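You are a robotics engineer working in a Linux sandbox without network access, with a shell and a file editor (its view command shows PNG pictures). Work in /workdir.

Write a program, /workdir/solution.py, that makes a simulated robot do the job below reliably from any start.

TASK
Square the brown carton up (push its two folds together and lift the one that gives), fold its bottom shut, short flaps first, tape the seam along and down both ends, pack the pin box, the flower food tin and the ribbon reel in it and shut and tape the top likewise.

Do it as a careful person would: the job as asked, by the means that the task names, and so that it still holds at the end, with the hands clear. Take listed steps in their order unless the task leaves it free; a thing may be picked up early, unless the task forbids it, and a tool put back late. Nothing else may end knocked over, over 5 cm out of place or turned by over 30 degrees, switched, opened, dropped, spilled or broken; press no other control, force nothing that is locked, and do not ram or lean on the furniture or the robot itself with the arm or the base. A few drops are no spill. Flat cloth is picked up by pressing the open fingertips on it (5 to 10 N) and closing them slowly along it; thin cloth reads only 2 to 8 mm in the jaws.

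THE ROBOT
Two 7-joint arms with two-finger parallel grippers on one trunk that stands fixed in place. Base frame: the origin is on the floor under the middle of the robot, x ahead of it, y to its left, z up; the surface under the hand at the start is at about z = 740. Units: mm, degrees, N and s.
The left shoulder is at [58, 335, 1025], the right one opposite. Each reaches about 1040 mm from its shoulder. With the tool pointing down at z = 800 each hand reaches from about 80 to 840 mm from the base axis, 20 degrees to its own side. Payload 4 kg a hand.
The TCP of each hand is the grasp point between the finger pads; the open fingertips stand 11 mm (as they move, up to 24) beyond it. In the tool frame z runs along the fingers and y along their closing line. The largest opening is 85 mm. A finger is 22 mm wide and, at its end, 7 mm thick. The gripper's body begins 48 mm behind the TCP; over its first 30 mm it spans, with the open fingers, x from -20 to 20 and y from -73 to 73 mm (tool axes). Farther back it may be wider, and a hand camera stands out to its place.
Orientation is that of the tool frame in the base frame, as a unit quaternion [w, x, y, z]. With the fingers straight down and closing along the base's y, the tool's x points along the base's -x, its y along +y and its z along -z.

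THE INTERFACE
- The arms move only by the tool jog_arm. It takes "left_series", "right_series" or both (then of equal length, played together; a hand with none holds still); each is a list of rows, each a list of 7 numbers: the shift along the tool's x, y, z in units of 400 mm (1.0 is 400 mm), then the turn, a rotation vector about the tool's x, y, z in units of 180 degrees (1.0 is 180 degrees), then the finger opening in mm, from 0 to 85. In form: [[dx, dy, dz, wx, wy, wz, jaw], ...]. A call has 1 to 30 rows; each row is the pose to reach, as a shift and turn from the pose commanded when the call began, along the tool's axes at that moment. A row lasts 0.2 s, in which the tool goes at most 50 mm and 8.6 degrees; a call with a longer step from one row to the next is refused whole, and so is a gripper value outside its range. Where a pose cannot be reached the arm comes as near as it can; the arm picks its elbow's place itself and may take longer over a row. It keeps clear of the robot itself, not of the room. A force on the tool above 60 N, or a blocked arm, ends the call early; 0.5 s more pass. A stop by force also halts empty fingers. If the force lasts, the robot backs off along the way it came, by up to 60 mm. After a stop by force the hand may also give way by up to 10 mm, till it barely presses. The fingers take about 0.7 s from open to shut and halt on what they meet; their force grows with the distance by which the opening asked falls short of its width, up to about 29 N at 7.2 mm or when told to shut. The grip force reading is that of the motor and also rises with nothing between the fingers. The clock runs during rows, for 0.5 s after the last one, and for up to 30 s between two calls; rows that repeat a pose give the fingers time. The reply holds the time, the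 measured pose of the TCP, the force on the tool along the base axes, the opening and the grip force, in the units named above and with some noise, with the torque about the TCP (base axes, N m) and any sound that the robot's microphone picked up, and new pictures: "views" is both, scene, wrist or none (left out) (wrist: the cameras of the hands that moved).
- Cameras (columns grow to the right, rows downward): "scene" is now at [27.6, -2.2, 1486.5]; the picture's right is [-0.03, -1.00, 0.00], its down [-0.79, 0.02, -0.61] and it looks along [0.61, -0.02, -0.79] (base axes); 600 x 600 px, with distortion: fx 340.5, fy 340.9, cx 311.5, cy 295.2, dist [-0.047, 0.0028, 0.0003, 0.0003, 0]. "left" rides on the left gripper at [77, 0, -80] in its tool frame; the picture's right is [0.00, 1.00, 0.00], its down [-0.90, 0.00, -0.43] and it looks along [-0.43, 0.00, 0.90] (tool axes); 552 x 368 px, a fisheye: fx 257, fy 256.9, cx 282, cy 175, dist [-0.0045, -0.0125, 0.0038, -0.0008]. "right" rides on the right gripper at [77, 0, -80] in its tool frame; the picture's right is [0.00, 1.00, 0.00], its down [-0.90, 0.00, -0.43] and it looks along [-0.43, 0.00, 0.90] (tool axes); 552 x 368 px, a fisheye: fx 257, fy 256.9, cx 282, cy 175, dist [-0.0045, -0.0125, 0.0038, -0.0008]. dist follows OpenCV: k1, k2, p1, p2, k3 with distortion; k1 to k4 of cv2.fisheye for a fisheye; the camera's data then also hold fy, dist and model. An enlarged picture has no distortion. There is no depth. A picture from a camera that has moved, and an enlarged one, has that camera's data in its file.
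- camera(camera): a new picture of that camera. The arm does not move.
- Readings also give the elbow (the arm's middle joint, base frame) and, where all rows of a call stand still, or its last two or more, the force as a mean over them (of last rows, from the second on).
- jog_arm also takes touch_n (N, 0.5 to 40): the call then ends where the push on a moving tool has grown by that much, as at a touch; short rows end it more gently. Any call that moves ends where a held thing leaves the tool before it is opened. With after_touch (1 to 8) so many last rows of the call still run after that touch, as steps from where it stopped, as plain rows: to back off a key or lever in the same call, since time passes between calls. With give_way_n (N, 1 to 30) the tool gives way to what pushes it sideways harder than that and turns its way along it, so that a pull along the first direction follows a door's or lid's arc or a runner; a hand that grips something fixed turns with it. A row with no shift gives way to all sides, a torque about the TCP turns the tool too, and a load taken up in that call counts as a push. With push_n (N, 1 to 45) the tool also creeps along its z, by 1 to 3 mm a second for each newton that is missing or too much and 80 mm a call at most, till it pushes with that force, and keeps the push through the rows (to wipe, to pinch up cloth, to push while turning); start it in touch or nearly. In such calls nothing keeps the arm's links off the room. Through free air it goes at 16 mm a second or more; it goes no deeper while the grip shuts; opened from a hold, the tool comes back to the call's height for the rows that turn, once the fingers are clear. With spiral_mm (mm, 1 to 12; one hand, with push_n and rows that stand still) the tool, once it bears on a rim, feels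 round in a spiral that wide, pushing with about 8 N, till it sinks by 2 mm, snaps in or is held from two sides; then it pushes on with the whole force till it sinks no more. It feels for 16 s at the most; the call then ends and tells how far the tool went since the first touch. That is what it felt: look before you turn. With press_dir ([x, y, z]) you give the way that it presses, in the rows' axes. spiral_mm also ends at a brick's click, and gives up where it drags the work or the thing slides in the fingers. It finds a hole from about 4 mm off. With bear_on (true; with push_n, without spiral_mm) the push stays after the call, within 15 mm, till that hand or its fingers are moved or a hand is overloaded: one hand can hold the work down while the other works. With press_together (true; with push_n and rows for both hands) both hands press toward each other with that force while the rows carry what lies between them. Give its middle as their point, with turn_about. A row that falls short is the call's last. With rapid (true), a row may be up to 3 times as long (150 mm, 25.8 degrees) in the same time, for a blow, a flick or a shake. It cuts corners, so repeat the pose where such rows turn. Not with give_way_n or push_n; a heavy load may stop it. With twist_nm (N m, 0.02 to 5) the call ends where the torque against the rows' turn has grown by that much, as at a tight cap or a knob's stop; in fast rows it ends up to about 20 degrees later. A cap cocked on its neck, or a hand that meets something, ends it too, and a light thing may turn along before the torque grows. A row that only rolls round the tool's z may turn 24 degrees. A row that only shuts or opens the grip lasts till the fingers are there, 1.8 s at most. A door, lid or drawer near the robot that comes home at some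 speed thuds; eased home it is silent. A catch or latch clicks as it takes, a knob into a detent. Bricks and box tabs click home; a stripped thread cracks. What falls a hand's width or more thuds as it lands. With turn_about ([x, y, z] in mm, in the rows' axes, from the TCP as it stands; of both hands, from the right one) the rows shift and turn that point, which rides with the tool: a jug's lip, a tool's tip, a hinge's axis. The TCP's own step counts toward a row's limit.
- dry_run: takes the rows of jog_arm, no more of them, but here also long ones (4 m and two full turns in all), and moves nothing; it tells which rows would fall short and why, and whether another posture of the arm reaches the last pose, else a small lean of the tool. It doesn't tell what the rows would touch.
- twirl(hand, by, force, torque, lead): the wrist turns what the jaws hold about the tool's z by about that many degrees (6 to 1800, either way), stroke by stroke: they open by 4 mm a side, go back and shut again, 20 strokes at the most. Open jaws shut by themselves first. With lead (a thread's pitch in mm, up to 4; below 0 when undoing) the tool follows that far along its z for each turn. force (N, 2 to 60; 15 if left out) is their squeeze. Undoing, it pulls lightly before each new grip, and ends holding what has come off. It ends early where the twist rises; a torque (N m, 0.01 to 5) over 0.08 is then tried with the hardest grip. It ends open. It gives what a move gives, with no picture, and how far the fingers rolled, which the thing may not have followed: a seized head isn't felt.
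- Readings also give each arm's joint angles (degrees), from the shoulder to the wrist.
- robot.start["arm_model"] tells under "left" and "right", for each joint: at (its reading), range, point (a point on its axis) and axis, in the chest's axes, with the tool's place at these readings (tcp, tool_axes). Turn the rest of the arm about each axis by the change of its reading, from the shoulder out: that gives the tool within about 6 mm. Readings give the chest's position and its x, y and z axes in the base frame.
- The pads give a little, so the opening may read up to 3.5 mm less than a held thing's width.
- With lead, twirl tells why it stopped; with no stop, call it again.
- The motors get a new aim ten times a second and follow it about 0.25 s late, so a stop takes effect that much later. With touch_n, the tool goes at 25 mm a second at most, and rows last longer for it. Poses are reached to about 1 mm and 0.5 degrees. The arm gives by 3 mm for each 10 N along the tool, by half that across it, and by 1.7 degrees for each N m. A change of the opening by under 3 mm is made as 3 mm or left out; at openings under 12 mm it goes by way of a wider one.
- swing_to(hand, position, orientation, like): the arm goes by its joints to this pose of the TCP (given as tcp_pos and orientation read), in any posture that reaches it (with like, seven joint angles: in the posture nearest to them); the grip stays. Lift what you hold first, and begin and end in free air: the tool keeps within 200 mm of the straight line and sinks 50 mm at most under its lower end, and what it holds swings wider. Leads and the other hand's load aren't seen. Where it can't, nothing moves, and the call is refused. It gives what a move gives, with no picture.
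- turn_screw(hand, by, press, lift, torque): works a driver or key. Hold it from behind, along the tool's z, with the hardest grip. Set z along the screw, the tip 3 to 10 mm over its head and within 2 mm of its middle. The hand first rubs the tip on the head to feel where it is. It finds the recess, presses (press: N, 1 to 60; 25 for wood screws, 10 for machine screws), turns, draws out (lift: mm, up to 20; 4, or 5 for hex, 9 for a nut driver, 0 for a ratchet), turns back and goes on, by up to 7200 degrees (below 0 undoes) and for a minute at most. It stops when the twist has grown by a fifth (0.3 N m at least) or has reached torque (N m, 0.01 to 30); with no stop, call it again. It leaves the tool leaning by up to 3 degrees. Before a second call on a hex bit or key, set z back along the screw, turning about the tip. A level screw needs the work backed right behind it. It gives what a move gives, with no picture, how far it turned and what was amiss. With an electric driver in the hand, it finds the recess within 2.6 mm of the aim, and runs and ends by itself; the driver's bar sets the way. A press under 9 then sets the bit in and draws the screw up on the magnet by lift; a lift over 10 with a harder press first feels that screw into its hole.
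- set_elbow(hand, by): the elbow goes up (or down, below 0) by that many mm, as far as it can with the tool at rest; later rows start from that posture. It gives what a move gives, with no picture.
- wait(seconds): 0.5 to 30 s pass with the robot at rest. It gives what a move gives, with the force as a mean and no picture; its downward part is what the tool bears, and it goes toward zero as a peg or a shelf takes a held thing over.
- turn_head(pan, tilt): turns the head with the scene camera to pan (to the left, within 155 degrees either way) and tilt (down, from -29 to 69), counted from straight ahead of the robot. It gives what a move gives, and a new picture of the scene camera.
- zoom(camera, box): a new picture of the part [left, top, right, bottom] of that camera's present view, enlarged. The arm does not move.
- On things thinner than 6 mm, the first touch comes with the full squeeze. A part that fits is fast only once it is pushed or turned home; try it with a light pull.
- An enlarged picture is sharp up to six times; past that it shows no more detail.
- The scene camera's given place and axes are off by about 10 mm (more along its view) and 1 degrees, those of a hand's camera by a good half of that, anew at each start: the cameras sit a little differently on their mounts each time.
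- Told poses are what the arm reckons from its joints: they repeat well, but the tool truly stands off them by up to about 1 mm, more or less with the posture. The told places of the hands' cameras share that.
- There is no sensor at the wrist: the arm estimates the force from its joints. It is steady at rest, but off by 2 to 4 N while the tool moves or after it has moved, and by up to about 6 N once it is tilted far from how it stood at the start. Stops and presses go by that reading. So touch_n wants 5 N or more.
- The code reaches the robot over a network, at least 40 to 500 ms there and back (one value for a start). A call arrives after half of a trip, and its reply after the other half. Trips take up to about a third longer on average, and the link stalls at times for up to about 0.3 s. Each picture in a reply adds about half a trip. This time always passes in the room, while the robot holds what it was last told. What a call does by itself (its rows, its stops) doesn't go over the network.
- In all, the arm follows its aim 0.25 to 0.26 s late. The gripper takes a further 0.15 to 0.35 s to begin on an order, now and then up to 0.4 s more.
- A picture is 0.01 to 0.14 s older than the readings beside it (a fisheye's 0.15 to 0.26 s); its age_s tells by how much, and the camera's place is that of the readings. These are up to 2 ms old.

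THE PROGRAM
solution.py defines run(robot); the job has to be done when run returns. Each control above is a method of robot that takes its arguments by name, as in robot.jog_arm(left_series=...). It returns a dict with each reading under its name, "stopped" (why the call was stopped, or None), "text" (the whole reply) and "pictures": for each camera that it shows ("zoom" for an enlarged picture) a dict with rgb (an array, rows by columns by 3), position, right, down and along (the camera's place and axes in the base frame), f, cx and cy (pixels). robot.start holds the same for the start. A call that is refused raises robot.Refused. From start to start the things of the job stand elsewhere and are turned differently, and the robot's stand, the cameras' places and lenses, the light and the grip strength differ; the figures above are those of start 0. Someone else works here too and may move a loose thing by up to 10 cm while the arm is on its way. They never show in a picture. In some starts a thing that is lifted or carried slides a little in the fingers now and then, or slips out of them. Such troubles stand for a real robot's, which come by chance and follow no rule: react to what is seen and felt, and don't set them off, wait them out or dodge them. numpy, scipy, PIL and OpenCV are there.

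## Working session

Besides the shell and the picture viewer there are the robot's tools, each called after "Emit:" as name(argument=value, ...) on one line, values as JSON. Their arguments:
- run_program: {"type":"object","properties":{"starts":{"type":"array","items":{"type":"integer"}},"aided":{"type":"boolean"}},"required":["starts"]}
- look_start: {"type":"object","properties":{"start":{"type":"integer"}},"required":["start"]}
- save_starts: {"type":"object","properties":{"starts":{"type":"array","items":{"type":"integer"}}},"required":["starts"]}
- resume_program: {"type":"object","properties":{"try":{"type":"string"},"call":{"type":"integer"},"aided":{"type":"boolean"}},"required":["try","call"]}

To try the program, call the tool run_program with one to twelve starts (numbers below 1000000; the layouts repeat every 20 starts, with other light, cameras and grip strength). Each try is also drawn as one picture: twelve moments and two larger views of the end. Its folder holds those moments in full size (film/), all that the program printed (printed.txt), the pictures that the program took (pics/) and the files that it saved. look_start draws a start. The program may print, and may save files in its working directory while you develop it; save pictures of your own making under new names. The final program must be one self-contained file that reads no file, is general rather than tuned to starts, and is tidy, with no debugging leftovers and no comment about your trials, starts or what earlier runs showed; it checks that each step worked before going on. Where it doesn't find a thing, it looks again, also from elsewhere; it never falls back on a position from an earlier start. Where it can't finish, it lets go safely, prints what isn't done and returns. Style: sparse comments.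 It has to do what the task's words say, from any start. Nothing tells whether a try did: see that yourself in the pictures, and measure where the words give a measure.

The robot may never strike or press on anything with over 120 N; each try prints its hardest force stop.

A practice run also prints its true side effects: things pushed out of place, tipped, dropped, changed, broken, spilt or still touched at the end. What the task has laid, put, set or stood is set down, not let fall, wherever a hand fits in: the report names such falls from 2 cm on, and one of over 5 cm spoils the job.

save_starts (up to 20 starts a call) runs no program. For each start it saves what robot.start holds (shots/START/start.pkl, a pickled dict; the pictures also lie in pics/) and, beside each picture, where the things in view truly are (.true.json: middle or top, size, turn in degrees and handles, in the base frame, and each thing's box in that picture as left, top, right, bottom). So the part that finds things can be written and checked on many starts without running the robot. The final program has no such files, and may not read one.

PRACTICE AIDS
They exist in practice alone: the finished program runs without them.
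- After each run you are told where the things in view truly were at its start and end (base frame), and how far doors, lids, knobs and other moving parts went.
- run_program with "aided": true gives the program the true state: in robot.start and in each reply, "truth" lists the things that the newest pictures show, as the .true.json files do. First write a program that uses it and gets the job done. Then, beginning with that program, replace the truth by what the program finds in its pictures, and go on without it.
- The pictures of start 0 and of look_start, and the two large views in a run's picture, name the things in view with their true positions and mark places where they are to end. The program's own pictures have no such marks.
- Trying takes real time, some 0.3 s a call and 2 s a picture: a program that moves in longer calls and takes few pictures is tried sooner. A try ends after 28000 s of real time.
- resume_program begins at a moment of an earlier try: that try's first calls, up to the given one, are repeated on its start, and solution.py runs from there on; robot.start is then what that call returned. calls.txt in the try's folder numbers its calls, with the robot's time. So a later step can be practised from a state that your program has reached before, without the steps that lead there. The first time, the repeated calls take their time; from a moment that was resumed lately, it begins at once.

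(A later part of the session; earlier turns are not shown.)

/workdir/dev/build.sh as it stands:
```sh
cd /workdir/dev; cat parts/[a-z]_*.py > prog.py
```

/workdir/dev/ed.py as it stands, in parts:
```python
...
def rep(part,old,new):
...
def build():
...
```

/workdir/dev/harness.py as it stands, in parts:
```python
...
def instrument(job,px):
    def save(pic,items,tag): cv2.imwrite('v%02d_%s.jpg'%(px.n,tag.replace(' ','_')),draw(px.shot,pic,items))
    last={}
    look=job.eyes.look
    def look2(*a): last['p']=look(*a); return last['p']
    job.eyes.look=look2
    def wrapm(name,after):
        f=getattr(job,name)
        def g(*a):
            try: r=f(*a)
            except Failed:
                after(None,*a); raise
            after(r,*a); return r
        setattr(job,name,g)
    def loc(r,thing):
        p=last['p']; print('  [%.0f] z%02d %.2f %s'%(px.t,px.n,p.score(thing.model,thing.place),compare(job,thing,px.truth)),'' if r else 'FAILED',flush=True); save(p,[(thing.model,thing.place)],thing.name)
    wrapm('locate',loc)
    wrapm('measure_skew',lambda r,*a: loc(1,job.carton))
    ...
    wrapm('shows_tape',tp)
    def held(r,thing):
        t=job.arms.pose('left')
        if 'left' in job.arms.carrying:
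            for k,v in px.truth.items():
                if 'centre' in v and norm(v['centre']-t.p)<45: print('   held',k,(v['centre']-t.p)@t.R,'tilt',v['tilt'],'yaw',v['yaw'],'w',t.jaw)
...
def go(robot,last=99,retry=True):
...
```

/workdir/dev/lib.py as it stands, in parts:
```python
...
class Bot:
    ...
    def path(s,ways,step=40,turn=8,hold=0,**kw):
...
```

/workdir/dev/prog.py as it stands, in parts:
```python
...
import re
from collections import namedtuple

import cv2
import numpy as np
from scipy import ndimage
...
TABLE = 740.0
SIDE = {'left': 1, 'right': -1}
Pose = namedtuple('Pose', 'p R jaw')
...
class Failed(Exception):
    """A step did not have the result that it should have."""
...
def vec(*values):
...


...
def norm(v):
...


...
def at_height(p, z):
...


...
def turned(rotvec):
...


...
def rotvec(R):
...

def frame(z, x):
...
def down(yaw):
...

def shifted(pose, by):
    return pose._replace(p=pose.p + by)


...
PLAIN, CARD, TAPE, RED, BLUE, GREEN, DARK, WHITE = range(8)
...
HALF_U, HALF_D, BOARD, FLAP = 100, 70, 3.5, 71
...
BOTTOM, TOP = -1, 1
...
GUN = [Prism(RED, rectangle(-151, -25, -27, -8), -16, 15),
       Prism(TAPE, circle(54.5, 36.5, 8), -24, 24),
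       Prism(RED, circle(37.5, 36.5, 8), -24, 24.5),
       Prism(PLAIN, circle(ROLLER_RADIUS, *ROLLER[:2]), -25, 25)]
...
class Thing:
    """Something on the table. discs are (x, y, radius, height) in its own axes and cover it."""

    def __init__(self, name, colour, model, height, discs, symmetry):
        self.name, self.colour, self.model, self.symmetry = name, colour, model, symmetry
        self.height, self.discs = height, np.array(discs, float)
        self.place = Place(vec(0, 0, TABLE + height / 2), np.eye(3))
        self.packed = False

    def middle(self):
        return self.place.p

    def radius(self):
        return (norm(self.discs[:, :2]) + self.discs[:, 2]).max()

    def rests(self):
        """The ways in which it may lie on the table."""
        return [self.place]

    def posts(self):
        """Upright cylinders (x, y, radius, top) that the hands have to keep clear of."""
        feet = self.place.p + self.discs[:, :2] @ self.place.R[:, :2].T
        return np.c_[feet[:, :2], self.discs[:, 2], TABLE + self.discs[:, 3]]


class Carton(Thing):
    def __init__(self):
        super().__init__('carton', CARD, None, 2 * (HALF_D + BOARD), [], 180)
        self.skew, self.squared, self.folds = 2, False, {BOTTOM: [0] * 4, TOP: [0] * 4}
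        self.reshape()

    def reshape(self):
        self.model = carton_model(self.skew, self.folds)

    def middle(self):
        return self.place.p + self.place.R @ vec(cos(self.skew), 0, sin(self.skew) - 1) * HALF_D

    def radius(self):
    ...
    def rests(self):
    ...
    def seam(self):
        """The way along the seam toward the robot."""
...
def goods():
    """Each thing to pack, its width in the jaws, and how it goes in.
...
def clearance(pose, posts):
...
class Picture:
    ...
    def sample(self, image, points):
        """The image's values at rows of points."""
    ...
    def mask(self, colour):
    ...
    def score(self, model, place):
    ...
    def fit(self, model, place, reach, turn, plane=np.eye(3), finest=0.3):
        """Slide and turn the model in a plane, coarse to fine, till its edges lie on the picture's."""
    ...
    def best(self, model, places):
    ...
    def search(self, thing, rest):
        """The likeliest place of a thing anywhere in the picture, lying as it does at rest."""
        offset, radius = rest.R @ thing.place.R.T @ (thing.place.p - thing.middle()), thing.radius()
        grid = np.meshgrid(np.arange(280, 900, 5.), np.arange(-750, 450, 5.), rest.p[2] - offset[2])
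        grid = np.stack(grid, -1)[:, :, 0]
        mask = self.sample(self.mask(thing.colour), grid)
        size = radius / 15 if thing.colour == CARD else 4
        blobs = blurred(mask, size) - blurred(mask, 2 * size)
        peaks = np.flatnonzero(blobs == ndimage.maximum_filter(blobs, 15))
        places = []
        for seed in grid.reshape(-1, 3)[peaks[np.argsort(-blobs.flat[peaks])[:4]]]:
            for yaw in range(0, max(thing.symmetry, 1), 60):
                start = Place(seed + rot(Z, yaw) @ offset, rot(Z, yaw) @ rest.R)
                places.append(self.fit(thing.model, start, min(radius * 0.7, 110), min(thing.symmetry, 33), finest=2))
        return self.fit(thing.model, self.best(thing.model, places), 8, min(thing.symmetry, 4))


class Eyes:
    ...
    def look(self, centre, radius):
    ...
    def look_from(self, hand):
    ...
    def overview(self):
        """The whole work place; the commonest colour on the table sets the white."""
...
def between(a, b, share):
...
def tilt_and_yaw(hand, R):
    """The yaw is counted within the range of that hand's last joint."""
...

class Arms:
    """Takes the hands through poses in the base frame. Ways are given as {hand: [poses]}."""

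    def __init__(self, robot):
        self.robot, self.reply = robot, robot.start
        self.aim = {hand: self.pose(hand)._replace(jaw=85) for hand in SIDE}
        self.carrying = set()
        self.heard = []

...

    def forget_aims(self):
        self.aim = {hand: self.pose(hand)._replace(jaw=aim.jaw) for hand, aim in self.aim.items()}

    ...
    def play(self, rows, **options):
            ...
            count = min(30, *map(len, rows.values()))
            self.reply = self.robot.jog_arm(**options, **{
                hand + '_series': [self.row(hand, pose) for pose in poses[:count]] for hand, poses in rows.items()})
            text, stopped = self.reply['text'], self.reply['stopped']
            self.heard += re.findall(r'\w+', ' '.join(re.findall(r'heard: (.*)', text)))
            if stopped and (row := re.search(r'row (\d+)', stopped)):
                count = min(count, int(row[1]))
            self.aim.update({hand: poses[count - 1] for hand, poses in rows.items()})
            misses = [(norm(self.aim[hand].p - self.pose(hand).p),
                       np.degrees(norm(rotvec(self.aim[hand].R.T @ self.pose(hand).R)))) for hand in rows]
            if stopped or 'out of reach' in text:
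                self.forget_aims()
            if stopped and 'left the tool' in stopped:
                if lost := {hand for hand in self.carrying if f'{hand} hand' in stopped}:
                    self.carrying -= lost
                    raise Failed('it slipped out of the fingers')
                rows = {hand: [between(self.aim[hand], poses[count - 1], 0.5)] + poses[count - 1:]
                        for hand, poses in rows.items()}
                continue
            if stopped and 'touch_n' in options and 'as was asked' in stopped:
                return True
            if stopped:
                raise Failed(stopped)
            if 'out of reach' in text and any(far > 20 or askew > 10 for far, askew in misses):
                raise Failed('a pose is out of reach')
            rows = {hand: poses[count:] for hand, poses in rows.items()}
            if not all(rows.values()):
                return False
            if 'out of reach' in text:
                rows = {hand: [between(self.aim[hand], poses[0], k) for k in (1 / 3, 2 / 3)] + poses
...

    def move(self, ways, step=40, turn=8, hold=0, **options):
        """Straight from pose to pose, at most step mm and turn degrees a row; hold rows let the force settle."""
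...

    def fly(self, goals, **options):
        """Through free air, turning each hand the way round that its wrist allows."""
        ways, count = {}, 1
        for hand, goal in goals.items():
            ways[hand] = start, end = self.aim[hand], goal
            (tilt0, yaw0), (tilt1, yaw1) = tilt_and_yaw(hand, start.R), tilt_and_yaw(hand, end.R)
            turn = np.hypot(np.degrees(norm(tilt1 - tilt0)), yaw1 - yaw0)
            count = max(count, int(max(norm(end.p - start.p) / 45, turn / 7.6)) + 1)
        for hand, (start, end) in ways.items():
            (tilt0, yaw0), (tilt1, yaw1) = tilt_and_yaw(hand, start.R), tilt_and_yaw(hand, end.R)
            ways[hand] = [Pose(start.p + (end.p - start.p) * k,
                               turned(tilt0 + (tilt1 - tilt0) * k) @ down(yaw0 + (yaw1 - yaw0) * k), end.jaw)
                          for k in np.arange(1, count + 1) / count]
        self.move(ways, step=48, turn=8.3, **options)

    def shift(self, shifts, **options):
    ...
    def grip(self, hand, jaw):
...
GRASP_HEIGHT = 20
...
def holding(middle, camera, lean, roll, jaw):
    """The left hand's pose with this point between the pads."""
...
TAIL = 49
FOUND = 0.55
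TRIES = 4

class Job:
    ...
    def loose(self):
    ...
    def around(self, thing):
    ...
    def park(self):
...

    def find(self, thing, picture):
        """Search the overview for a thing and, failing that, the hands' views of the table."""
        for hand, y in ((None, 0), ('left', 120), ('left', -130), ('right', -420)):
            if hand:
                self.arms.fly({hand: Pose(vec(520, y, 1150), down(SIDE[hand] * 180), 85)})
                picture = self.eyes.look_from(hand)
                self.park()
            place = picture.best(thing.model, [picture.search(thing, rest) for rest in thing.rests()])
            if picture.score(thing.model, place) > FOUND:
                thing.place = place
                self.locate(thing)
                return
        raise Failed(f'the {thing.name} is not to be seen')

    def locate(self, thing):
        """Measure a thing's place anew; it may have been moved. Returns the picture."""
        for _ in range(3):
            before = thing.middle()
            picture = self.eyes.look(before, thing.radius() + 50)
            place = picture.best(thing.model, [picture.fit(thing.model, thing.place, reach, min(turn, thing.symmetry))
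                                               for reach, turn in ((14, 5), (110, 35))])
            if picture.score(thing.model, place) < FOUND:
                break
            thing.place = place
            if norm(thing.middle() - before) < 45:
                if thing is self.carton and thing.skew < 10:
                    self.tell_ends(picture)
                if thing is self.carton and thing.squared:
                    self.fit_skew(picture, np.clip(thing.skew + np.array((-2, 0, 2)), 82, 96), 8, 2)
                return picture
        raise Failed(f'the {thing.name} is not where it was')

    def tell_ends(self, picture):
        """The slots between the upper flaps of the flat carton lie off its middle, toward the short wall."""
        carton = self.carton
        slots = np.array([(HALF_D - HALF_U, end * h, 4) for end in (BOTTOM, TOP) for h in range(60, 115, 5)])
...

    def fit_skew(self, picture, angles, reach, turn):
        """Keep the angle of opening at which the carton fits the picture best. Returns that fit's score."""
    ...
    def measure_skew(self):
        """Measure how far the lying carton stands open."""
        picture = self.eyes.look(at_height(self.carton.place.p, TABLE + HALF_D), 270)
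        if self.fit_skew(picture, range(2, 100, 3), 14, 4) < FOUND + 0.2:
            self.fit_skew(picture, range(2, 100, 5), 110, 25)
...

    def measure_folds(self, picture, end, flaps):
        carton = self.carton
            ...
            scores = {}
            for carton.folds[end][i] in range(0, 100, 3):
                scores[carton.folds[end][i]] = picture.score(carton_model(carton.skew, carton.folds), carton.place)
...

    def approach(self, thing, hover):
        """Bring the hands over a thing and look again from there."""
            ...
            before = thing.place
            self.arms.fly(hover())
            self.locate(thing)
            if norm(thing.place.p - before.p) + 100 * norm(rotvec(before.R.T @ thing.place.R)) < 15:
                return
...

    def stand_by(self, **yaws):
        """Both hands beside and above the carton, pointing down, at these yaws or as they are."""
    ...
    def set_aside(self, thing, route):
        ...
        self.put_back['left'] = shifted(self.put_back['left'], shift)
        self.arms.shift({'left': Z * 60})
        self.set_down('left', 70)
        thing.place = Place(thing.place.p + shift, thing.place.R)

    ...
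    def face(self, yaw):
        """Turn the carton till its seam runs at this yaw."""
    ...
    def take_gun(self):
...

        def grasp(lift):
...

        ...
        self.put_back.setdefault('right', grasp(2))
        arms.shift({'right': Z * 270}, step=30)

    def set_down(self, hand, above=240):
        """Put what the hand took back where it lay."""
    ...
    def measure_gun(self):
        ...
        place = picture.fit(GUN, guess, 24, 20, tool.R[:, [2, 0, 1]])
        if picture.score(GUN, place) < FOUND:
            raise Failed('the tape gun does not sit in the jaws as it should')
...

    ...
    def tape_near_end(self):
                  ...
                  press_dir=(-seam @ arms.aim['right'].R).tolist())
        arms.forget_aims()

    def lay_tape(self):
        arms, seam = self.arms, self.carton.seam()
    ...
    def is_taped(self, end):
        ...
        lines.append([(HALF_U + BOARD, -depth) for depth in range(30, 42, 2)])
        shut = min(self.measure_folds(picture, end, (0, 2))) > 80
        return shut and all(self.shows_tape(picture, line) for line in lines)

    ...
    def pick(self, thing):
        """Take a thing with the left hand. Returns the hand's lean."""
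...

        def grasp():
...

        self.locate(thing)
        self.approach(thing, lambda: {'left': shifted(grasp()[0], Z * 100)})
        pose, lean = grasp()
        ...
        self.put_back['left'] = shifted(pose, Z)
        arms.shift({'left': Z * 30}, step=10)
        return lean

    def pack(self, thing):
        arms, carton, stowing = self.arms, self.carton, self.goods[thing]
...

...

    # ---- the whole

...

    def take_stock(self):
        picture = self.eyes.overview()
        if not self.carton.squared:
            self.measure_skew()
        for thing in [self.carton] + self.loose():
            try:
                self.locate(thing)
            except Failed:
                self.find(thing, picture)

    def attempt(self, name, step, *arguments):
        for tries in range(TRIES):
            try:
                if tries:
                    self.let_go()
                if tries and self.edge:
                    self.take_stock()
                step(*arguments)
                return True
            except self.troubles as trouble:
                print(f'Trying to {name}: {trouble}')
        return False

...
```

```bash
cd /workdir/dev; python3 - <<'EOF'
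from ed import *
rep('a','''from collections import namedtuple
''','''from collections import namedtuple
from contextlib import suppress
from itertools import takewhile
''')
# ---- arms
rep('d','''class Arms:''','''def swept(hand, a, b, share):
    """Part of the way from a to b, with the hand turning the way round that its wrist allows."""
    (tilt0, yaw0), (tilt1, yaw1) = tilt_and_yaw(hand, a.R), tilt_and_yaw(hand, b.R)
    R = turned(tilt0 + (tilt1 - tilt0) * share) @ down(yaw0 + (yaw1 - yaw0) * share)
    return Pose(a.p + (b.p - a.p) * share, R, b.jaw)


class Arms:''')
between('d','    def forget_aims','    def row','''    def forget_aims(self, hands=SIDE):
        self.aim.update({hand: self.pose(hand)._replace(jaw=self.aim[hand].jaw) for hand in hands})

    def miss(self, hand):
        """How far the hand is from its aim, in mm and degrees."""
        aim, pose = self.aim[hand], self.pose(hand)
        return vec(norm(aim.p - pose.p), np.degrees(norm(rotvec(aim.R.T @ pose.R))))

''')
between('d','            misses = [','            if stopped or','''            short = any((self.miss(hand) > (20, 10)).any() for hand in rows)
''')
rep('d',"any(far > 20 or askew > 10 for far, askew in misses)","short")
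between('d','    def fly(','    def shift','''    def fly(self, goals, **options):
        """Through free air, where an empty hand also shows whether a stop has put its aim out."""
        count = 1
        for hand, goal in goals.items():
            start = self.aim[hand]
            (tilt0, yaw0), (tilt1, yaw1) = tilt_and_yaw(hand, start.R), tilt_and_yaw(hand, goal.R)
            turn = np.hypot(np.degrees(norm(tilt1 - tilt0)), yaw1 - yaw0)
            count = max(count, int(max(norm(goal.p - start.p) / 45, turn / 7.6)) + 1)
        self.move({hand: [swept(hand, self.aim[hand], goal, k / count) for k in range(1, count + 1)]
                   for hand, goal in goals.items()}, step=48, turn=8.3, **options)
        self.forget_aims([hand for hand in goals if hand not in self.carrying and (self.miss(hand) > (2, 1)).any()])

''')
# ---- things
rep('b','''    """Something on the table. discs are (x, y, radius, height) in its own axes and cover it."""
''','''    """Something on the table. discs are (x, y, radius, height) in its own axes and cover it."""
    least_score = 0.8
''')
rep('b','''class Carton(Thing):
''','''class Carton(Thing):
    least_score = 0.55

''')
rep('c',"np.argsort(-blobs.flat[peaks])[:4]","np.argsort(-blobs.flat[peaks])[:4 if thing.colour == CARD else 6]")
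# ---- job
rep('f','FOUND = 0.55\n','')
between('f','    def find(self','    def tell_ends','''    def find(self, thing, picture):
        """Search the overview for a thing and, failing that, the hands' views of the table."""
        for hand, y in ((None, 0), ('left', 120), ('right', -130), ('right', -420)):
            if hand:
                self.arms.fly({hand: holding(vec(620, y, 1050), X, -20, 0, 85)})
                picture = self.eyes.look_from(hand)
                self.park()
            place = picture.best(thing.model, [picture.search(thing, rest) for rest in thing.rests()])
            if picture.score(thing.model, place) > thing.least_score - 0.1:
                thing.place = place
                with suppress(Failed):
                    return self.locate(thing)
                if hand and picture.score(thing.model, place) > thing.least_score:
                    return picture
        raise Failed(f'the {thing.name} is not to be seen')

    def locate(self, thing, hand=None):
        """Measure a thing's place anew; it may have been moved. hand helps out if it is hidden. Returns the picture."""
        for camera in [None] * 3 + [hand]:
            before = thing.middle()
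            picture = self.eyes.look_from(camera) if camera else self.eyes.look(before, thing.radius() + 50)
            place = picture.best(thing.model, [picture.fit(thing.model, thing.place, reach, min(turn, thing.symmetry))
                                               for reach, turn in ((14, 5), (110, 35))])
            if picture.score(thing.model, place) < thing.least_score:
                continue
            thing.place = place
            if camera or norm(thing.middle() - before) < 45:
                if thing is self.carton and thing.skew < 10:
                    self.tell_ends(picture)
                if thing is self.carton and thing.squared:
                    self.fit_skew(picture, np.clip(thing.skew + np.array((-2, 0, 2)), 82, 96), 8, 2)
                return picture
        raise Failed(f'the {thing.name} is not where it was')

''')
between('f','''        if self.fit_skew(picture, range(2, 100, 3), 14, 4) < FOUND + 0.2''','''                raise Failed''','''        if self.fit_skew(picture, range(2, 100, 3), 14, 4) < Carton.least_score + 0.2:
            self.fit_skew(picture, range(2, 100, 5), 110, 25)
            if self.fit_skew(picture, range(2, 100, 3), 14, 4) < Carton.least_score:
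''')
rep('f','def measure_folds(self, picture, end, flaps):','def measure_folds(self, picture, end, flaps, angles=range(0, 100, 3)):')
rep('f','for carton.folds[end][i] in range(0, 100, 3):','for carton.folds[end][i] in angles:')
rep('f','''            self.arms.fly(hover())
            self.locate(thing)
''','''            self.arms.fly(hover())
            self.locate(thing, 'left' if thing in self.goods else None)
''')
rep('f','''picture.score(GUN, place) < FOUND''','''picture.score(GUN, place) < 0.55''')
rep('f','''min(self.measure_folds(picture, end, (0, 2))) > 80''','''min(self.measure_folds(picture, end, (0, 2), (47, 90))) == 90''')
rep('f','''        arms.shift({'right': Z * 270}, step=30)
''','''        arms.shift({'right': Z * 175}, step=30)
        arms.move({'right': [arms.aim['right']._replace(p=vec(460, -360, z)) for z in (arms.aim['right'].p[2], 1040)]})
''')
rep('f','''        arms.forget_aims()

    def lay_tape''','''        arms.forget_aims(['right'])

    def lay_tape''')
rep('f','''        self.locate(thing)
        self.approach(thing, lambda: {'left': shifted(grasp()[0], Z * 100)})''','''        self.approach(thing, lambda: {'left': shifted(grasp()[0], Z * 100)})''')
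rep('f','''        arms.shift({'left': Z * 30}, step=10)
        return lean
''','''        arms.move({'left': [shifted(pose, Z * 30)._replace(jaw=0)]}, step=10)
        arms.shift({'left': Z * 25})
        return lean
''')
rep('f','''        arms.move({'left': [shifted(pose, Z * 30)._replace(jaw=0)]}, step=10)
        arms.shift({'left': Z * 25})
''','''        arms.shift({'left': Z * 55}, step=12)
''')
rep('f','''        self.arms.shift({'left': Z * 60})
        self.set_down('left', 70)''','''        self.set_down('left', 60)''')
between('f','    def pack(self','    # ---- the whole','''    def carry(self, thing, goal):
        """Keep a thing low over the table as far as there is room, and only then rise to the goal's height."""
        start, posts = self.arms.aim['left'], self.around(thing)
        beside = goal._replace(p=at_height(goal.p + Y * 170, start.p[2]))
        way = [swept('left', start, beside, share) for share in np.linspace(0, 1, 31)[1:]]
        if way := list(takewhile(lambda pose: clearance(pose, posts) > 20, way)):
            self.arms.fly({'left': way[-1]})
        low = self.arms.aim['left']
        self.arms.move({'left': [low._replace(p=at_height(low.p + (goal.p - low.p) * 0.1, goal.p[2]))]}, step=30)

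    def note_packed(self):
        """Look into the open carton with the left hand's camera."""
        carton, picture = self.carton, self.eyes.look_from('left')
        floor = np.stack(np.meshgrid(np.arange(-92, 93, 3.), np.arange(-62, 63, 3.), 0), -1)[:, :, 0]
        floor = floor @ frame(Z, carton.seam()).T + at_height(carton.middle(), TABLE + 35)
        for thing in self.goods:
            thing.packed |= picture.sample(picture.mask(thing.colour), floor).mean() > 0.025

    def inside(self, stowing, lean, station, lift, jaw=0):
        """The left hand holding a thing so high over the carton's floor."""
        away = -self.carton.seam()
        point = at_height(self.carton.middle(), TABLE + 2 * BOARD + 0.5 + GRASP_HEIGHT + lift) + away * station
        return holding(point, away * stowing.facing, lean, 0, jaw)

    def pack(self, thing):
        arms, stowing = self.arms, self.goods[thing]
        if thing.packed:
            return
        self.face(180)
        self.park()
        inside = partial(self.inside, stowing, self.pick(thing))

        def lift():
            return arms.pose('left').p[2] - inside(0, 0).p[2]

        def gets_down(station):
            arms.move({'left': [inside(station, min(160, lift() + 8))]}, step=15)
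            return not arms.move({'left': [inside(station, 12)]}, step=5, touch_n=12) or lift() < 20

        self.carry(thing, inside(stowing.lower, 195))
        self.locate(self.carton)
        arms.fly({'left': inside(stowing.lower, 195)})
        if any(gets_down(stowing.lower + aside) for aside in (0, -7, 7, 0)):
            arms.move({'left': [inside(stowing.slide, 12)]}, step=3, touch_n=9)
            arms.shift({'left': -Z * (lift() + 1.5)}, step=3, touch_n=7)
        elif lift() > 50:
            arms.move({'left': [inside(stowing.lower, 195)]}, step=15)
            raise Failed(f'the {thing.name} does not go in')
        arms.carrying.discard('left')
        arms.grip('left', stowing.width + 7)
        arms.shift({'left': Z * 45}, step=8)
        arms.move({'left': [inside(stowing.lower, 200, stowing.width + 7)]}, step=15)
        self.note_packed()
        self.stand_by()
        if not thing.packed:
            raise Failed(f'the {thing.name} is not in the carton')

''')
rep('a','from itertools','from functools import partial\nfrom itertools')
between('f','    def take_stock','    def attempt','''    def take_stock(self):
        """Find everything anew. A loose thing may be hidden, which only matters once it is wanted."""
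        carton, picture = self.carton, self.eyes.overview()

        def find_again(thing):
            try:
                self.locate(thing)
            except Failed:
                self.find(thing, picture)

        if not carton.squared:
            self.measure_skew()
        find_again(carton)
        if carton.place.R[2, 1] > 0.9 and not any(carton.folds[TOP]):
            self.arms.fly({'left': holding(at_height(carton.middle(), TABLE + 230), X, -12, 0, 85)})
            self.note_packed()
            self.park()
        for thing in self.loose():
            with suppress(Failed):
                find_again(thing)

''')
build()
EOF
grep -n FOUND prog.py; sed -i 's/def loc(r,thing):/def loc(r,thing,*a):/; s/def held(r,thing):/def held(r,thing,*a):/' harness.py; python3 - <<'EOF'
s=open('/workdir/dev/harness.py').read()
s=s.replace("""    job.eyes.look=look2
""","""    job.eyes.look=look2
    lf=job.eyes.look_from
    def lf2(*a): last['p']=lf(*a); return last['p']
    job.eyes.look_from=lf2
""")
open('/workdir/dev/harness.py','w').write(s)
EOF
```

```text
1545 prog.py
```

```bash
cd /workdir/dev; python3 - <<'EOF'
from ed import *
rep('f','''        arms.move({'right': [arms.aim['right']._replace(p=vec(460, -360, z)) for z in (arms.aim['right'].p[2], 1040)]})
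''','''        low = arms.aim['right']._replace(p=vec(460, self.carton.middle()[1] - 240, arms.aim['right'].p[2]))
        arms.move({'right': [low, shifted(low, Z * 100)]})
''')
build()
s=open('harness.py').read()
s=s.replace("""    def wrapm(name,after):""","""    fa=job.arms.forget_aims
    def fa2(hands=SIDE):
        if isinstance(hands,list):
            for h in hands: print('   resync',h,job.arms.pose(h).p-job.arms.aim[h].p,job.arms.miss(h),[f.name for f in traceback.extract_stack()][-4:-1])
        fa(hands)
    job.arms.forget_aims=fa2
    def wrapm(name,after):""")
open('harness.py','w').write(s)
EOF
cat > /workdir/solution.py <<'EOF'
import sys; sys.path.insert(0,'/workdir/dev')
from harness import *
def run(robot): go(robot)
EOF
```

```text
1546 prog.py
```

Emit:
run_program(starts=[2,3,6,8,10,11], aided=true)

```text
start 2: the program ran to its end; ended at 803 s after 325 calls; force stops 0; side effects: none; picture: runs/048_start2/film.png
truly, at the start (base frame, mm): brown carton middle [565.0, -100.0, 742.0], turned -99.0 degrees; pin box middle [639.0, 122.0, 754.0], turned 135.0 degrees; brown carton inside top [521.0, -94.0, 813.0], turned -99.0 degrees; flower food tin middle [490.0, 107.0, 760.0], turned -126.0 degrees; ribbon reel middle [401.0, 127.0, 755.0], turned 130.0 degrees; brown carton left bottom flap middle [488.0, -58.0, 748.0], turned to 0.0 degrees (shut 90.0, open 0.0); brown carton back bottom flap middle [459.0, -226.0, 751.0], turned to 0.0 degrees (shut 90.0, open 0.0); brown carton back wall middle [544.0, -239.0, 751.0], turned to 178.0 degrees (shut 90.0, open 0.0); brown carton left wall middle [570.0, -70.0, 748.0], turned to 2.0 degrees (shut 90.0, open 0.0); brown carton front bottom flap middle [480.0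, -87.0, 742.0], turned to 0.0 degrees (shut 90.0, open 0.0); brown carton back top flap middle [630.0, -251.0, 751.0], turned to 0.0 degrees (shut 90.0, open 0.0); brown carton left top flap middle [651.0, -83.0, 748.0], turned to 0.0 degrees (shut 90.0, open 0.0); red tape gun middle [536.0, -480.0, 769.0], turned 8.0 degrees; brown carton front top flap middle [650.0, -113.0, 742.0], turned to 0.0 degrees (shut 90.0, open 0.0); carton leaflet middle [836.0, -218.0, 873.0], turned -86.0 degrees
truly, at the end (base frame, mm): brown carton middle [529.0, -204.0, 792.0], turned -169.0 degrees; pin box middle [457.0, -145.0, 761.0], turned -169.0 degrees; brown carton inside top [515.0, -134.0, 748.0], turned -169.0 degrees; flower food tin middle [525.0, -132.0, 765.0], turned -114.0 degrees; ribbon reel middle [586.0, -120.0, 762.0], turned 142.0 degrees; red tape gun middle [555.0, -449.0, 769.0], turned 6.0 degrees; brown carton front top flap middle [522.0, -169.0, 843.0], turned to 90.2 degrees (shut 90.0, open 0.0); brown carton right top flap middle [450.0, -146.0, 839.0], turned to 90.0 degrees (shut 90.0, open 0.0); orange napkin middle [424.0, -713.0, 760.0], its own corners [[451.0, -738.0, 745.0], [498.0, -779.0, 751.0], [360.0, -736.0, 753.0], [357.0, -645.0, 744.0]], 16% lying open; taped posy middle [519.0, 626.0, 795.0], turned 90.0 degrees; square dish middle [432.0, -710.0, 755.0], turned -90.0 degrees; brown carton right wall middle [415.0, -153.0, 792.0], turned to 89.7 degrees (shut 90.0, open 0.0); short dinner candle middle [587.0, 625.0, 810.0], turned 90.0 degrees; brown carton back top flap middle [508.0, -98.0, 843.0], turned to 90.3 degrees (shut 90.0, open 0.0); brown carton left top flap middle [580.0, -121.0, 839.0], turned to 90.0 degrees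 (shut 90.0, open 0.0); short dinner candle middle [655.0, 625.0, 810.0], turned 90.0 degrees
truly, parts that move: brown carton left bottom flap turns from 90 (shut) to 0 (open) degrees: 0 at the start, 0 to 160.4 on the way, 89.7 at the end; brown carton back bottom flap turns from 90 (shut) to 0 (open) degrees: 0 at the start, 0 to 90.4 on the way, 90 at the end; brown carton back wall turns from 90 (shut) to 0 (open) degrees: 178 at the start, 45 to 178 on the way, 90.3 at the end; brown carton left wall turns from 90 (shut) to 0 (open) degrees: 2 at the start, 2 to 135 on the way, 89.7 at the end; brown carton front bottom flap turns from 90 (shut) to 0 (open) degrees: 0 at the start, -0.1 to 90.3 on the way, 90 at the end; brown carton back top flap turns from 90 (shut) to 0 (open) degrees: 0 at the start, -1.1 to 90.4 on the way, 90.3 at the end; brown carton left top flap turns from 90 (shut) to 0 (open) degrees: 0 at the start, 0 to 149.9 on the way, 90 at the end; brown carton front top flap turns from 90 (shut) to 0 (open) degrees: 0 at the start, -0.1 to 90.3 on the way, 90.2 at the end
== end t=802.6 real=1536

start 3: the program ran to its end; ended at 771 s after 336 calls; force stops 0; side effects: none; picture: runs/048_start3/film.png
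truly, at the start (base frame, mm): pin box middle [744.0, 79.0, 754.0], turned 94.0 degrees; brown carton inside top [593.0, -104.0, 813.0], turned -137.0 degrees; flower food tin middle [567.0, 114.0, 760.0], turned 166.0 degrees; ribbon reel middle [423.0, 131.0, 755.0], turned 137.0 degrees; brown carton back wall middle [521.0, -232.0, 751.0], turned to 178.0 degrees (shut 90.0, open 0.0); brown carton back bottom flap middle [462.0, -169.0, 751.0], turned to 0.0 degrees (shut 90.0, open 0.0); brown carton back top flap middle [580.0, -295.0, 751.0], turned to 0.0 degrees (shut 90.0, open 0.0); brown carton front bottom flap middle [564.0, -74.0, 742.0], turned to 0.0 degrees (shut 90.0, open 0.0); brown carton left wall middle [645.0, -116.0, 748.0], turned to 2.0 degrees (shut 90.0, open 0.0); brown carton front top flap middle [682.0, -200.0, 742.0], turned to 0.0 degrees (shut 90.0, open 0.0); brown carton left bottom flap middle [589.0, -56.0, 748.0], turned to 0.0 degrees (shut 90.0, open 0.0); brown carton left top flap middle [701.0, -176.0, 748.0], turned to 0.0 degrees (shut 90.0, open 0.0); red tape gun middle [676.0, -522.0, 769.0], turned -1.0 degrees; carton leaflet middle [883.0, -216.0, 873.0], turned -93.0 degrees
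truly, at the end (base frame, mm): brown carton middle [525.0, -206.0, 792.0], turned -170.0 degrees; pin box middle [454.0, -145.0, 761.0], turned 8.0 degrees; brown carton inside top [513.0, -136.0, 748.0], turned -170.0 degrees; flower food tin middle [522.0, -133.0, 765.0], turned 178.0 degrees; ribbon reel middle [583.0, -123.0, 762.0], turned 146.0 degrees; brown carton front top flap middle [519.0, -171.0, 843.0], turned to 90.3 degrees (shut 90.0, open 0.0); taped posy middle [569.0, 575.0, 795.0], turned 90.0 degrees; brown carton right top flap middle [447.0, -147.0, 839.0], turned to 90.0 degrees (shut 90.0, open 0.0); short dinner candle middle [637.0, 575.0, 810.0], turned 90.0 degrees; brown carton right wall middle [412.0, -153.0, 792.0], turned to 89.9 degrees (shut 90.0, open 0.0); red tape gun middle [685.0, -526.0, 769.0], turned 2.0 degrees; brown carton back top flap middle [506.0, -100.0, 843.0], turned to 90.3 degrees (shut 90.0, open 0.0); orange napkin middle [474.0, -763.0, 760.0], its own corners [[500.0, -789.0, 745.0], [548.0, -829.0, 751.0], [410.0, -787.0, 753.0], [406.0, -695.0, 744.0]], 16% lying open; brown carton left top flap middle [578.0, -124.0, 839.0], turned to 90.0 degrees (shut 90.0, open 0.0); square dish middle [482.0, -760.0, 755.0], turned -90.0 degrees; candle holder block middle [637.0, 575.0, 755.0], turned -90.0 degrees
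truly, parts that move: brown carton back wall turns from 90 (shut) to 0 (open) degrees: 178 at the start, 45 to 178 on the way, 90.1 at the end; brown carton back bottom flap turns from 90 (shut) to 0 (open) degrees: 0 at the start, 0 to 90.4 on the way, 90 at the end; brown carton back top flap turns from 90 (shut) to 0 (open) degrees: 0 at the start, -1.2 to 90.3 on the way, 90.3 at the end; brown carton front bottom flap turns from 90 (shut) to 0 (open) degrees: 0 at the start, 0 to 90.3 on the way, 90 at the end; brown carton left wall turns from 90 (shut) to 0 (open) degrees: 2 at the start, 2 to 135 on the way, 89.9 at the end; brown carton front top flap turns from 90 (shut) to 0 (open) degrees: 0 at the start, -0.1 to 90.3 on the way, 90.3 at the end; brown carton left bottom flap turns from 90 (shut) to 0 (open) degrees: 0 at the start, 0 to 154.6 on the way, 89.7 at the end; brown carton left top flap turns from 90 (shut) to 0 (open) degrees: 0 at the start, 0 to 150 on the way, 90 at the end
== end t=770.6 real=1374

start 6: the program ran to its end; ended at 458 s after 212 calls; force stops 0; side effects: none; picture: runs/048_start6/film.png
truly, at the start (base frame, mm): brown carton middle [445.0, 37.0, 742.0], turned -86.0 degrees; pin box middle [654.0, 214.0, 754.0], turned 95.0 degrees; brown carton inside top [401.0, 34.0, 813.0], turned -86.0 degrees; flower food tin middle [455.0, 216.0, 760.0], turned -168.0 degrees; ribbon reel middle [576.0, 235.0, 755.0], turned -167.0 degrees; brown carton back wall middle [454.0, -102.0, 751.0], turned to 178.0 degrees (shut 90.0, open 0.0); brown carton back top flap middle [540.0, -97.0, 751.0], turned to 0.0 degrees (shut 90.0, open 0.0); brown carton back bottom flap middle [367.0, -108.0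, 751.0], turned to 0.0 degrees (shut 90.0, open 0.0); brown carton left wall middle [443.0, 67.0, 748.0], turned to 2.0 degrees (shut 90.0, open 0.0); brown carton front top flap middle [531.0, 42.0, 742.0], turned to 0.0 degrees (shut 90.0, open 0.0); brown carton front bottom flap middle [359.0, 32.0, 742.0], turned to 0.0 degrees (shut 90.0, open 0.0); brown carton left top flap middle [525.0, 72.0, 748.0], turned to 0.0 degrees (shut 90.0, open 0.0); brown carton left bottom flap middle [361.0, 62.0, 748.0], turned to 0.0 degrees (shut 90.0, open 0.0)
truly, at the end (base frame, mm): brown carton middle [513.0, -207.0, 792.0], turned 180.0 degrees; pin box middle [596.0, 203.0, 754.0], turned 99.0 degrees; brown carton inside top [513.0, -135.0, 748.0], turned 180.0 degrees; flower food tin middle [455.0, 216.0, 760.0], turned -168.0 degrees; ribbon reel middle [539.0, 231.0, 755.0], turned -165.0 degrees; brown carton front top flap middle [513.0, -206.0, 879.0], turned to 0.6 degrees (shut 90.0, open 0.0); orange napkin middle [424.0, -613.0, 760.0], its own corners [[450.0, -639.0, 745.0], [498.0, -679.0, 751.0], [360.0, -637.0, 753.0], [356.0, -545.0, 744.0]], 16% lying open; red tape gun middle [569.0, -405.0, 769.0], turned 0.0 degrees; square dish middle [432.0, -610.0, 755.0], turned -90.0 degrees; brown carton right top flap middle [411.0, -134.0, 875.0], turned to 0.3 degrees (shut 90.0, open 0.0); red rose middle [624.0, -566.0, 754.0], turned -63.0 degrees; brown carton left top flap middle [614.0, -135.0, 875.0], turned to 0.0 degrees (shut 90.0, open 0.0); brown carton right wall middle [411.0, -134.0, 792.0], turned to 89.2 degrees (shut 90.0, open 0.0); red rose middle [624.0, -646.0, 754.0], turned -63.0 degrees; brown carton front bottom flap middle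 [513.0, -171.0, 742.0], turned to 90.1 degrees (shut 90.0, open 0.0); brown carton back top flap middle [512.0, -63.0, 879.0], turned to 0.4 degrees (shut 90.0, open 0.0)
truly, parts that move: brown carton back wall turns from 90 (shut) to 0 (open) degrees: 178 at the start, 45 to 178 on the way, 90.8 at the end; brown carton back top flap turns from 90 (shut) to 0 (open) degrees: 0 at the start, -0.7 to 1.7 on the way, 0.4 at the end; brown carton back bottom flap turns from 90 (shut) to 0 (open) degrees: 0 at the start, 0 to 90.4 on the way, 90.2 at the end; brown carton left wall turns from 90 (shut) to 0 (open) degrees: 2 at the start, 2 to 135 on the way, 89.2 at the end; brown carton front top flap turns from 90 (shut) to 0 (open) degrees: 0 at the start, -0.4 to 1.9 on the way, 0.6 at the end; brown carton front bottom flap turns from 90 (shut) to 0 (open) degrees: 0 at the start, 0 to 90.3 on the way, 90.1 at the end; brown carton left top flap turns from 90 (shut) to 0 (open) degrees: 0 at the start, 0 to 0 on the way, 0 at the end; brown carton left bottom flap turns from 90 (shut) to 0 (open) degrees: 0 at the start, 0 to 160.4 on the way, 89.8 at the end
Trying to pack the pin box: the pin box is not in the fingers
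Trying to pack the pin box: a pose is out of reach
Trying to pack the pin box: a pose is out of reach
Trying to pack the pin box: the pin box is not in the fingers
Not done: step 8 pack the pin box

start 8: the program ran to its end; ended at 833 s after 328 calls; force stops 0; side effects: none; picture: runs/048_start8/film.png
truly, at the start (base frame, mm): brown carton middle [493.0, -128.0, 742.0], turned -101.0 degrees; pin box middle [662.0, 96.0, 754.0], turned 66.0 degrees; brown carton inside top [449.0, -120.0, 813.0], turned -101.0 degrees; flower food tin middle [534.0, 107.0, 760.0], turned -9.0 degrees; ribbon reel middle [679.0, -22.0, 755.0], turned -111.0 degrees; brown carton back wall middle [468.0, -265.0, 751.0], turned to 178.0 degrees (shut 90.0, open 0.0); brown carton back top flap middle [553.0, -281.0, 751.0], turned to 0.0 degrees (shut 90.0, open 0.0); brown carton back bottom flap middle [383.0, -250.0, 751.0], turned to 0.0 degrees (shut 90.0, open 0.0); brown carton left wall middle [499.0, -98.0, 748.0], turned to 2.0 degrees (shut 90.0, open 0.0); brown carton front top flap middle [578.0, -143.0, 742.0], turned to 0.0 degrees (shut 90.0, open 0.0); brown carton front bottom flap middle [408.0, -112.0, 742.0], turned to 0.0 degrees (shut 90.0, open 0.0); brown carton left top flap middle [580.0, -113.0, 748.0], turned to 0.0 degrees (shut 90.0, open 0.0); brown carton left bottom flap middle [418.0, -83.0, 748.0], turned to 0.0 degrees (shut 90.0, open 0.0); red tape gun middle [566.0, -491.0, 769.0], turned 24.0 degrees; taped posy middle [569.0, 576.0, 795.0], turned 90.0 degrees
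truly, at the end (base frame, mm): brown carton middle [525.0, -205.0, 792.0], turned -170.0 degrees; pin box middle [455.0, -146.0, 761.0], turned 9.0 degrees; brown carton inside top [513.0, -135.0, 748.0], turned -170.0 degrees; flower food tin middle [522.0, -133.0, 765.0], turned 2.0 degrees; ribbon reel middle [583.0, -122.0, 762.0], turned -12.0 degrees; red tape gun middle [576.0, -488.0, 769.0], turned 25.0 degrees; brown carton front top flap middle [519.0, -170.0, 843.0], turned to 90.3 degrees (shut 90.0, open 0.0); taped posy middle [569.0, 576.0, 795.0], turned 90.0 degrees; brown carton right top flap middle [447.0, -146.0, 839.0], turned to 90.0 degrees (shut 90.0, open 0.0); short dinner candle middle [637.0, 575.0, 810.0], turned 90.0 degrees; brown carton right wall middle [412.0, -152.0, 792.0], turned to 89.6 degrees (shut 90.0, open 0.0); orange napkin middle [474.0, -763.0, 760.0], its own corners [[501.0, -788.0, 745.0], [548.0, -829.0, 751.0], [410.0, -786.0, 753.0], [407.0, -695.0, 744.0]], 16% lying open; brown carton back top flap middle [506.0, -99.0, 843.0], turned to 90.3 degrees (shut 90.0, open 0.0); brown carton left top flap middle [578.0, -123.0, 839.0], turned to 90.0 degrees (shut 90.0, open 0.0); square dish middle [482.0, -760.0, 755.0], turned -90.0 degrees; candle holder block middle [637.0, 575.0, 755.0], turned -90.0 degrees
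truly, parts that move: brown carton back wall turns from 90 (shut) to 0 (open) degrees: 178 at the start, 45 to 178 on the way, 90.4 at the end; brown carton back top flap turns from 90 (shut) to 0 (open) degrees: 0 at the start, -0.9 to 90.3 on the way, 90.3 at the end; brown carton back bottom flap turns from 90 (shut) to 0 (open) degrees: 0 at the start, -0.2 to 90.3 on the way, 90 at the end; brown carton left wall turns from 90 (shut) to 0 (open) degrees: 2 at the start, 2 to 135 on the way, 89.6 at the end; brown carton front top flap turns from 90 (shut) to 0 (open) degrees: 0 at the start, -0.1 to 90.3 on the way, 90.3 at the end; brown carton front bottom flap turns from 90 (shut) to 0 (open) degrees: 0 at the start, -0.6 to 90.3 on the way, 90 at the end; brown carton left top flap turns from 90 (shut) to 0 (open) degrees: 0 at the start, 0 to 149.9 on the way, 90 at the end; brown carton left bottom flap turns from 90 (shut) to 0 (open) degrees: 0 at the start, 0 to 151.6 on the way, 89.7 at the end
== end t=833.2 real=1521

start 10: the program ran to its end; ended at 755 s after 334 calls; force stops 4, the hardest at 64 N; side effects: none; picture: runs/048_start10/film.png
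truly, at the start (base frame, mm): pin box middle [689.0, 220.0, 754.0], turned -55.0 degrees; brown carton inside top [494.0, 37.0, 813.0], turned -118.0 degrees; flower food tin middle [578.0, 237.0, 760.0], turned -160.0 degrees; ribbon reel middle [433.0, 223.0, 755.0], turned 64.0 degrees; brown carton back wall middle [468.0, -108.0, 751.0], turned to 178.0 degrees (shut 90.0, open 0.0); brown carton back bottom flap middle [392.0, -68.0, 751.0], turned to 0.0 degrees (shut 90.0, open 0.0); brown carton back top flap middle [545.0, -147.0, 751.0], turned to 0.0 degrees (shut 90.0, open 0.0); brown carton front bottom flap middle [457.0, 56.0, 742.0], turned to 0.0 degrees (shut 90.0, open 0.0); brown carton left wall middle [547.0, 43.0, 748.0], turned to 2.0 degrees (shut 90.0, open 0.0); brown carton left bottom flap middle [474.0, 81.0, 748.0], turned to 0.0 degrees (shut 90.0, open 0.0); brown carton front top flap middle [610.0, -23.0, 742.0], turned to 0.0 degrees (shut 90.0, open 0.0); brown carton left top flap middle [620.0, 5.0, 748.0], turned to 0.0 degrees (shut 90.0, open 0.0)
truly, at the end (base frame, mm): brown carton middle [530.0, -196.0, 792.0], turned -170.0 degrees; pin box middle [460.0, -137.0, 761.0], turned 11.0 degrees; brown carton inside top [517.0, -126.0, 748.0], turned -170.0 degrees; flower food tin middle [527.0, -124.0, 765.0], turned -139.0 degrees; ribbon reel middle [587.0, -113.0, 762.0], turned 59.0 degrees; red tape gun middle [523.0, -446.0, 769.0], turned -15.0 degrees; brown carton front top flap middle [529.0, -191.0, 878.0], turned to 9.0 degrees (shut 90.0, open 0.0); orange napkin middle [424.0, -663.0, 760.0], its own corners [[451.0, -688.0, 745.0], [498.0, -729.0, 751.0], [360.0, -686.0, 753.0], [357.0, -595.0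, 744.0]], 16% lying open; square dish middle [432.0, -660.0, 755.0], turned -90.0 degrees; brown carton right top flap middle [451.0, -137.0, 843.0], turned to 83.3 degrees (shut 90.0, open 0.0); brown carton right wall middle [416.0, -144.0, 792.0], turned to 89.6 degrees (shut 90.0, open 0.0); red rose middle [624.0, -615.0, 754.0], turned -63.0 degrees; taped posy middle [519.0, 676.0, 795.0], turned 90.0 degrees; brown carton left top flap middle [582.0, -114.0, 845.0], turned to 80.7 degrees (shut 90.0, open 0.0); brown carton back top flap middle [505.0, -63.0, 878.0], turned to 12.9 degrees (shut 90.0, open 0.0); brown carton front bottom flap middle [524.0, -161.0, 742.0], turned to 90.0 degrees (shut 90.0, open 0.0)
truly, parts that move: brown carton back wall turns from 90 (shut) to 0 (open) degrees: 178 at the start, 45 to 178 on the way, 90.4 at the end; brown carton back bottom flap turns from 90 (shut) to 0 (open) degrees: 0 at the start, 0 to 90.4 on the way, 90 at the end; brown carton back top flap turns from 90 (shut) to 0 (open) degrees: 0 at the start, -0.4 to 29.4 on the way, 12.9 at the end; brown carton front bottom flap turns from 90 (shut) to 0 (open) degrees: 0 at the start, 0 to 90.3 on the way, 90 at the end; brown carton left wall turns from 90 (shut) to 0 (open) degrees: 2 at the start, 2 to 135 on the way, 89.6 at the end; brown carton left bottom flap turns from 90 (shut) to 0 (open) degrees: 0 at the start, 0 to 161.5 on the way, 89.7 at the end; brown carton front top flap turns from 90 (shut) to 0 (open) degrees: 0 at the start, -0.3 to 21.9 on the way, 9 at the end; brown carton left top flap turns from 90 (shut) to 0 (open) degrees: 0 at the start, 0 to 149.7 on the way, 80.7 at the end
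Trying to pack the flower food tin: it slipped out of the fingers
Trying to fold the long top flaps: stopped in row 16 (left hand): the force on the tool passed its limit at 64 N (the readings are from after the stop); the commanded pose is now the measured one
Trying to fold the long top flaps: stopped in row 15 (left hand): the force on the tool passed its limit at 61 N (the readings are from after the stop); the commanded pose is now the measured one
Trying to fold the long top flaps: stopped in row 16 (left hand): the force on the tool passed its limit at 64 N (the readings are from after the stop); the commanded pose is now the measured one
Trying to fold the long top flaps: stopped in row 15 (left hand): the force on the tool passed its limit at 62 N (the readings are from after the stop); the commanded pose is now the measured one
Not done: step 12 fold the long top flaps

start 11: the program ran to its end; ended at 685 s after 315 calls; force stops 4, the hardest at 66 N; side effects: none; picture: runs/048_start11/film.png
truly, at the start (base frame, mm): brown carton middle [549.0, -88.0, 742.0], turned -72.0 degrees; pin box middle [716.0, 137.0, 754.0], turned 4.0 degrees; brown carton inside top [506.0, -102.0, 813.0], turned -72.0 degrees; flower food tin middle [725.0, 14.0, 760.0], turned -149.0 degrees; ribbon reel middle [479.0, 129.0, 755.0], turned -138.0 degrees; brown carton back bottom flap middle [509.0, -248.0, 751.0], turned to 0.0 degrees (shut 90.0, open 0.0); brown carton back wall middle [591.0, -222.0, 751.0], turned to 178.0 degrees (shut 90.0, open 0.0); brown carton front bottom flap middle [466.0, -115.0, 742.0], turned to 0.0 degrees (shut 90.0, open 0.0); brown carton left bottom flap middle [461.0, -85.0, 748.0], turned to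 0.0 degrees (shut 90.0, open 0.0); brown carton back top flap middle [673.0, -196.0, 751.0], turned to 0.0 degrees (shut 90.0, open 0.0); brown carton left wall middle [539.0, -60.0, 748.0], turned to 2.0 degrees (shut 90.0, open 0.0); red tape gun middle [602.0, -517.0, 769.0], turned 29.0 degrees; brown carton front top flap middle [631.0, -62.0, 742.0], turned to 0.0 degrees (shut 90.0, open 0.0); brown carton left top flap middle [618.0, -35.0, 748.0], turned to 0.0 degrees (shut 90.0, open 0.0)
truly, at the end (base frame, mm): brown carton middle [529.0, -203.0, 792.0], turned -170.0 degrees; pin box middle [458.0, -142.0, 761.0], turned -171.0 degrees; brown carton inside top [516.0, -132.0, 748.0], turned -170.0 degrees; flower food tin middle [524.0, -130.0, 765.0], turned -124.0 degrees; ribbon reel middle [584.0, -119.0, 762.0], turned -128.0 degrees; brown carton front top flap middle [528.0, -197.0, 878.0], turned to 9.3 degrees (shut 90.0, open 0.0); red tape gun middle [603.0, -516.0, 769.0], turned 29.0 degrees; taped posy middle [569.0, 576.0, 795.0], turned 90.0 degrees; brown carton right top flap middle [451.0, -144.0, 844.0], turned to 82.1 degrees (shut 90.0, open 0.0); short dinner candle middle [637.0, 575.0, 810.0], turned 90.0 degrees; brown carton right wall middle [416.0, -150.0, 792.0], turned to 89.9 degrees (shut 90.0, open 0.0); brown carton left top flap middle [582.0, -120.0, 845.0], turned to 80.6 degrees (shut 90.0, open 0.0); orange napkin middle [474.0, -763.0, 760.0], its own corners [[501.0, -788.0, 745.0], [548.0, -829.0, 751.0], [410.0, -786.0, 753.0], [407.0, -695.0, 744.0]], 16% lying open; square dish middle [482.0, -760.0, 755.0], turned -90.0 degrees; brown carton back top flap middle [505.0, -68.0, 878.0], turned to 10.5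 degrees (shut 90.0, open 0.0); candle holder block middle [637.0, 575.0, 755.0], turned -90.0 degrees
truly, parts that move: brown carton back bottom flap turns from 90 (shut) to 0 (open) degrees: 0 at the start, 0 to 90.4 on the way, 90 at the end; brown carton back wall turns from 90 (shut) to 0 (open) degrees: 178 at the start, 45 to 178 on the way, 90.1 at the end; brown carton front bottom flap turns from 90 (shut) to 0 (open) degrees: 0 at the start, -0.1 to 90.4 on the way, 90.1 at the end; brown carton left bottom flap turns from 90 (shut) to 0 (open) degrees: 0 at the start, 0 to 152 on the way, 89.7 at the end; brown carton back top flap turns from 90 (shut) to 0 (open) degrees: 0 at the start, -0.6 to 26 on the way, 10.5 at the end; brown carton left wall turns from 90 (shut) to 0 (open) degrees: 2 at the start, 2 to 135 on the way, 89.9 at the end; brown carton front top flap turns from 90 (shut) to 0 (open) degrees: 0 at the start, 0 to 22.9 on the way, 9.3 at the end; brown carton left top flap turns from 90 (shut) to 0 (open) degrees: 0 at the start, 0 to 149.8 on the way, 80.6 at the end
Trying to fold the long top flaps: stopped in row 15 (left hand): the force on the tool passed its limit at 64 N (the readings are from after the stop); the commanded pose is now the measured one
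Trying to fold the long top flaps: stopped in row 14 (left hand): the force on the tool passed its limit at 63 N (the readings are from after the stop); the commanded pose is now the measured one
Trying to fold the long top flaps: stopped in row 15 (left hand): the force on the tool passed its limit at 66 N (the readings are from after the stop); the commanded pose is now the measured one
Trying to fold the long top flaps: stopped in row 15 (left hand): the force on the tool passed its limit at 66 N (the readings are from after the stop); the commanded pose is now the measured one
Not done: step 12 fold the long top flaps
```

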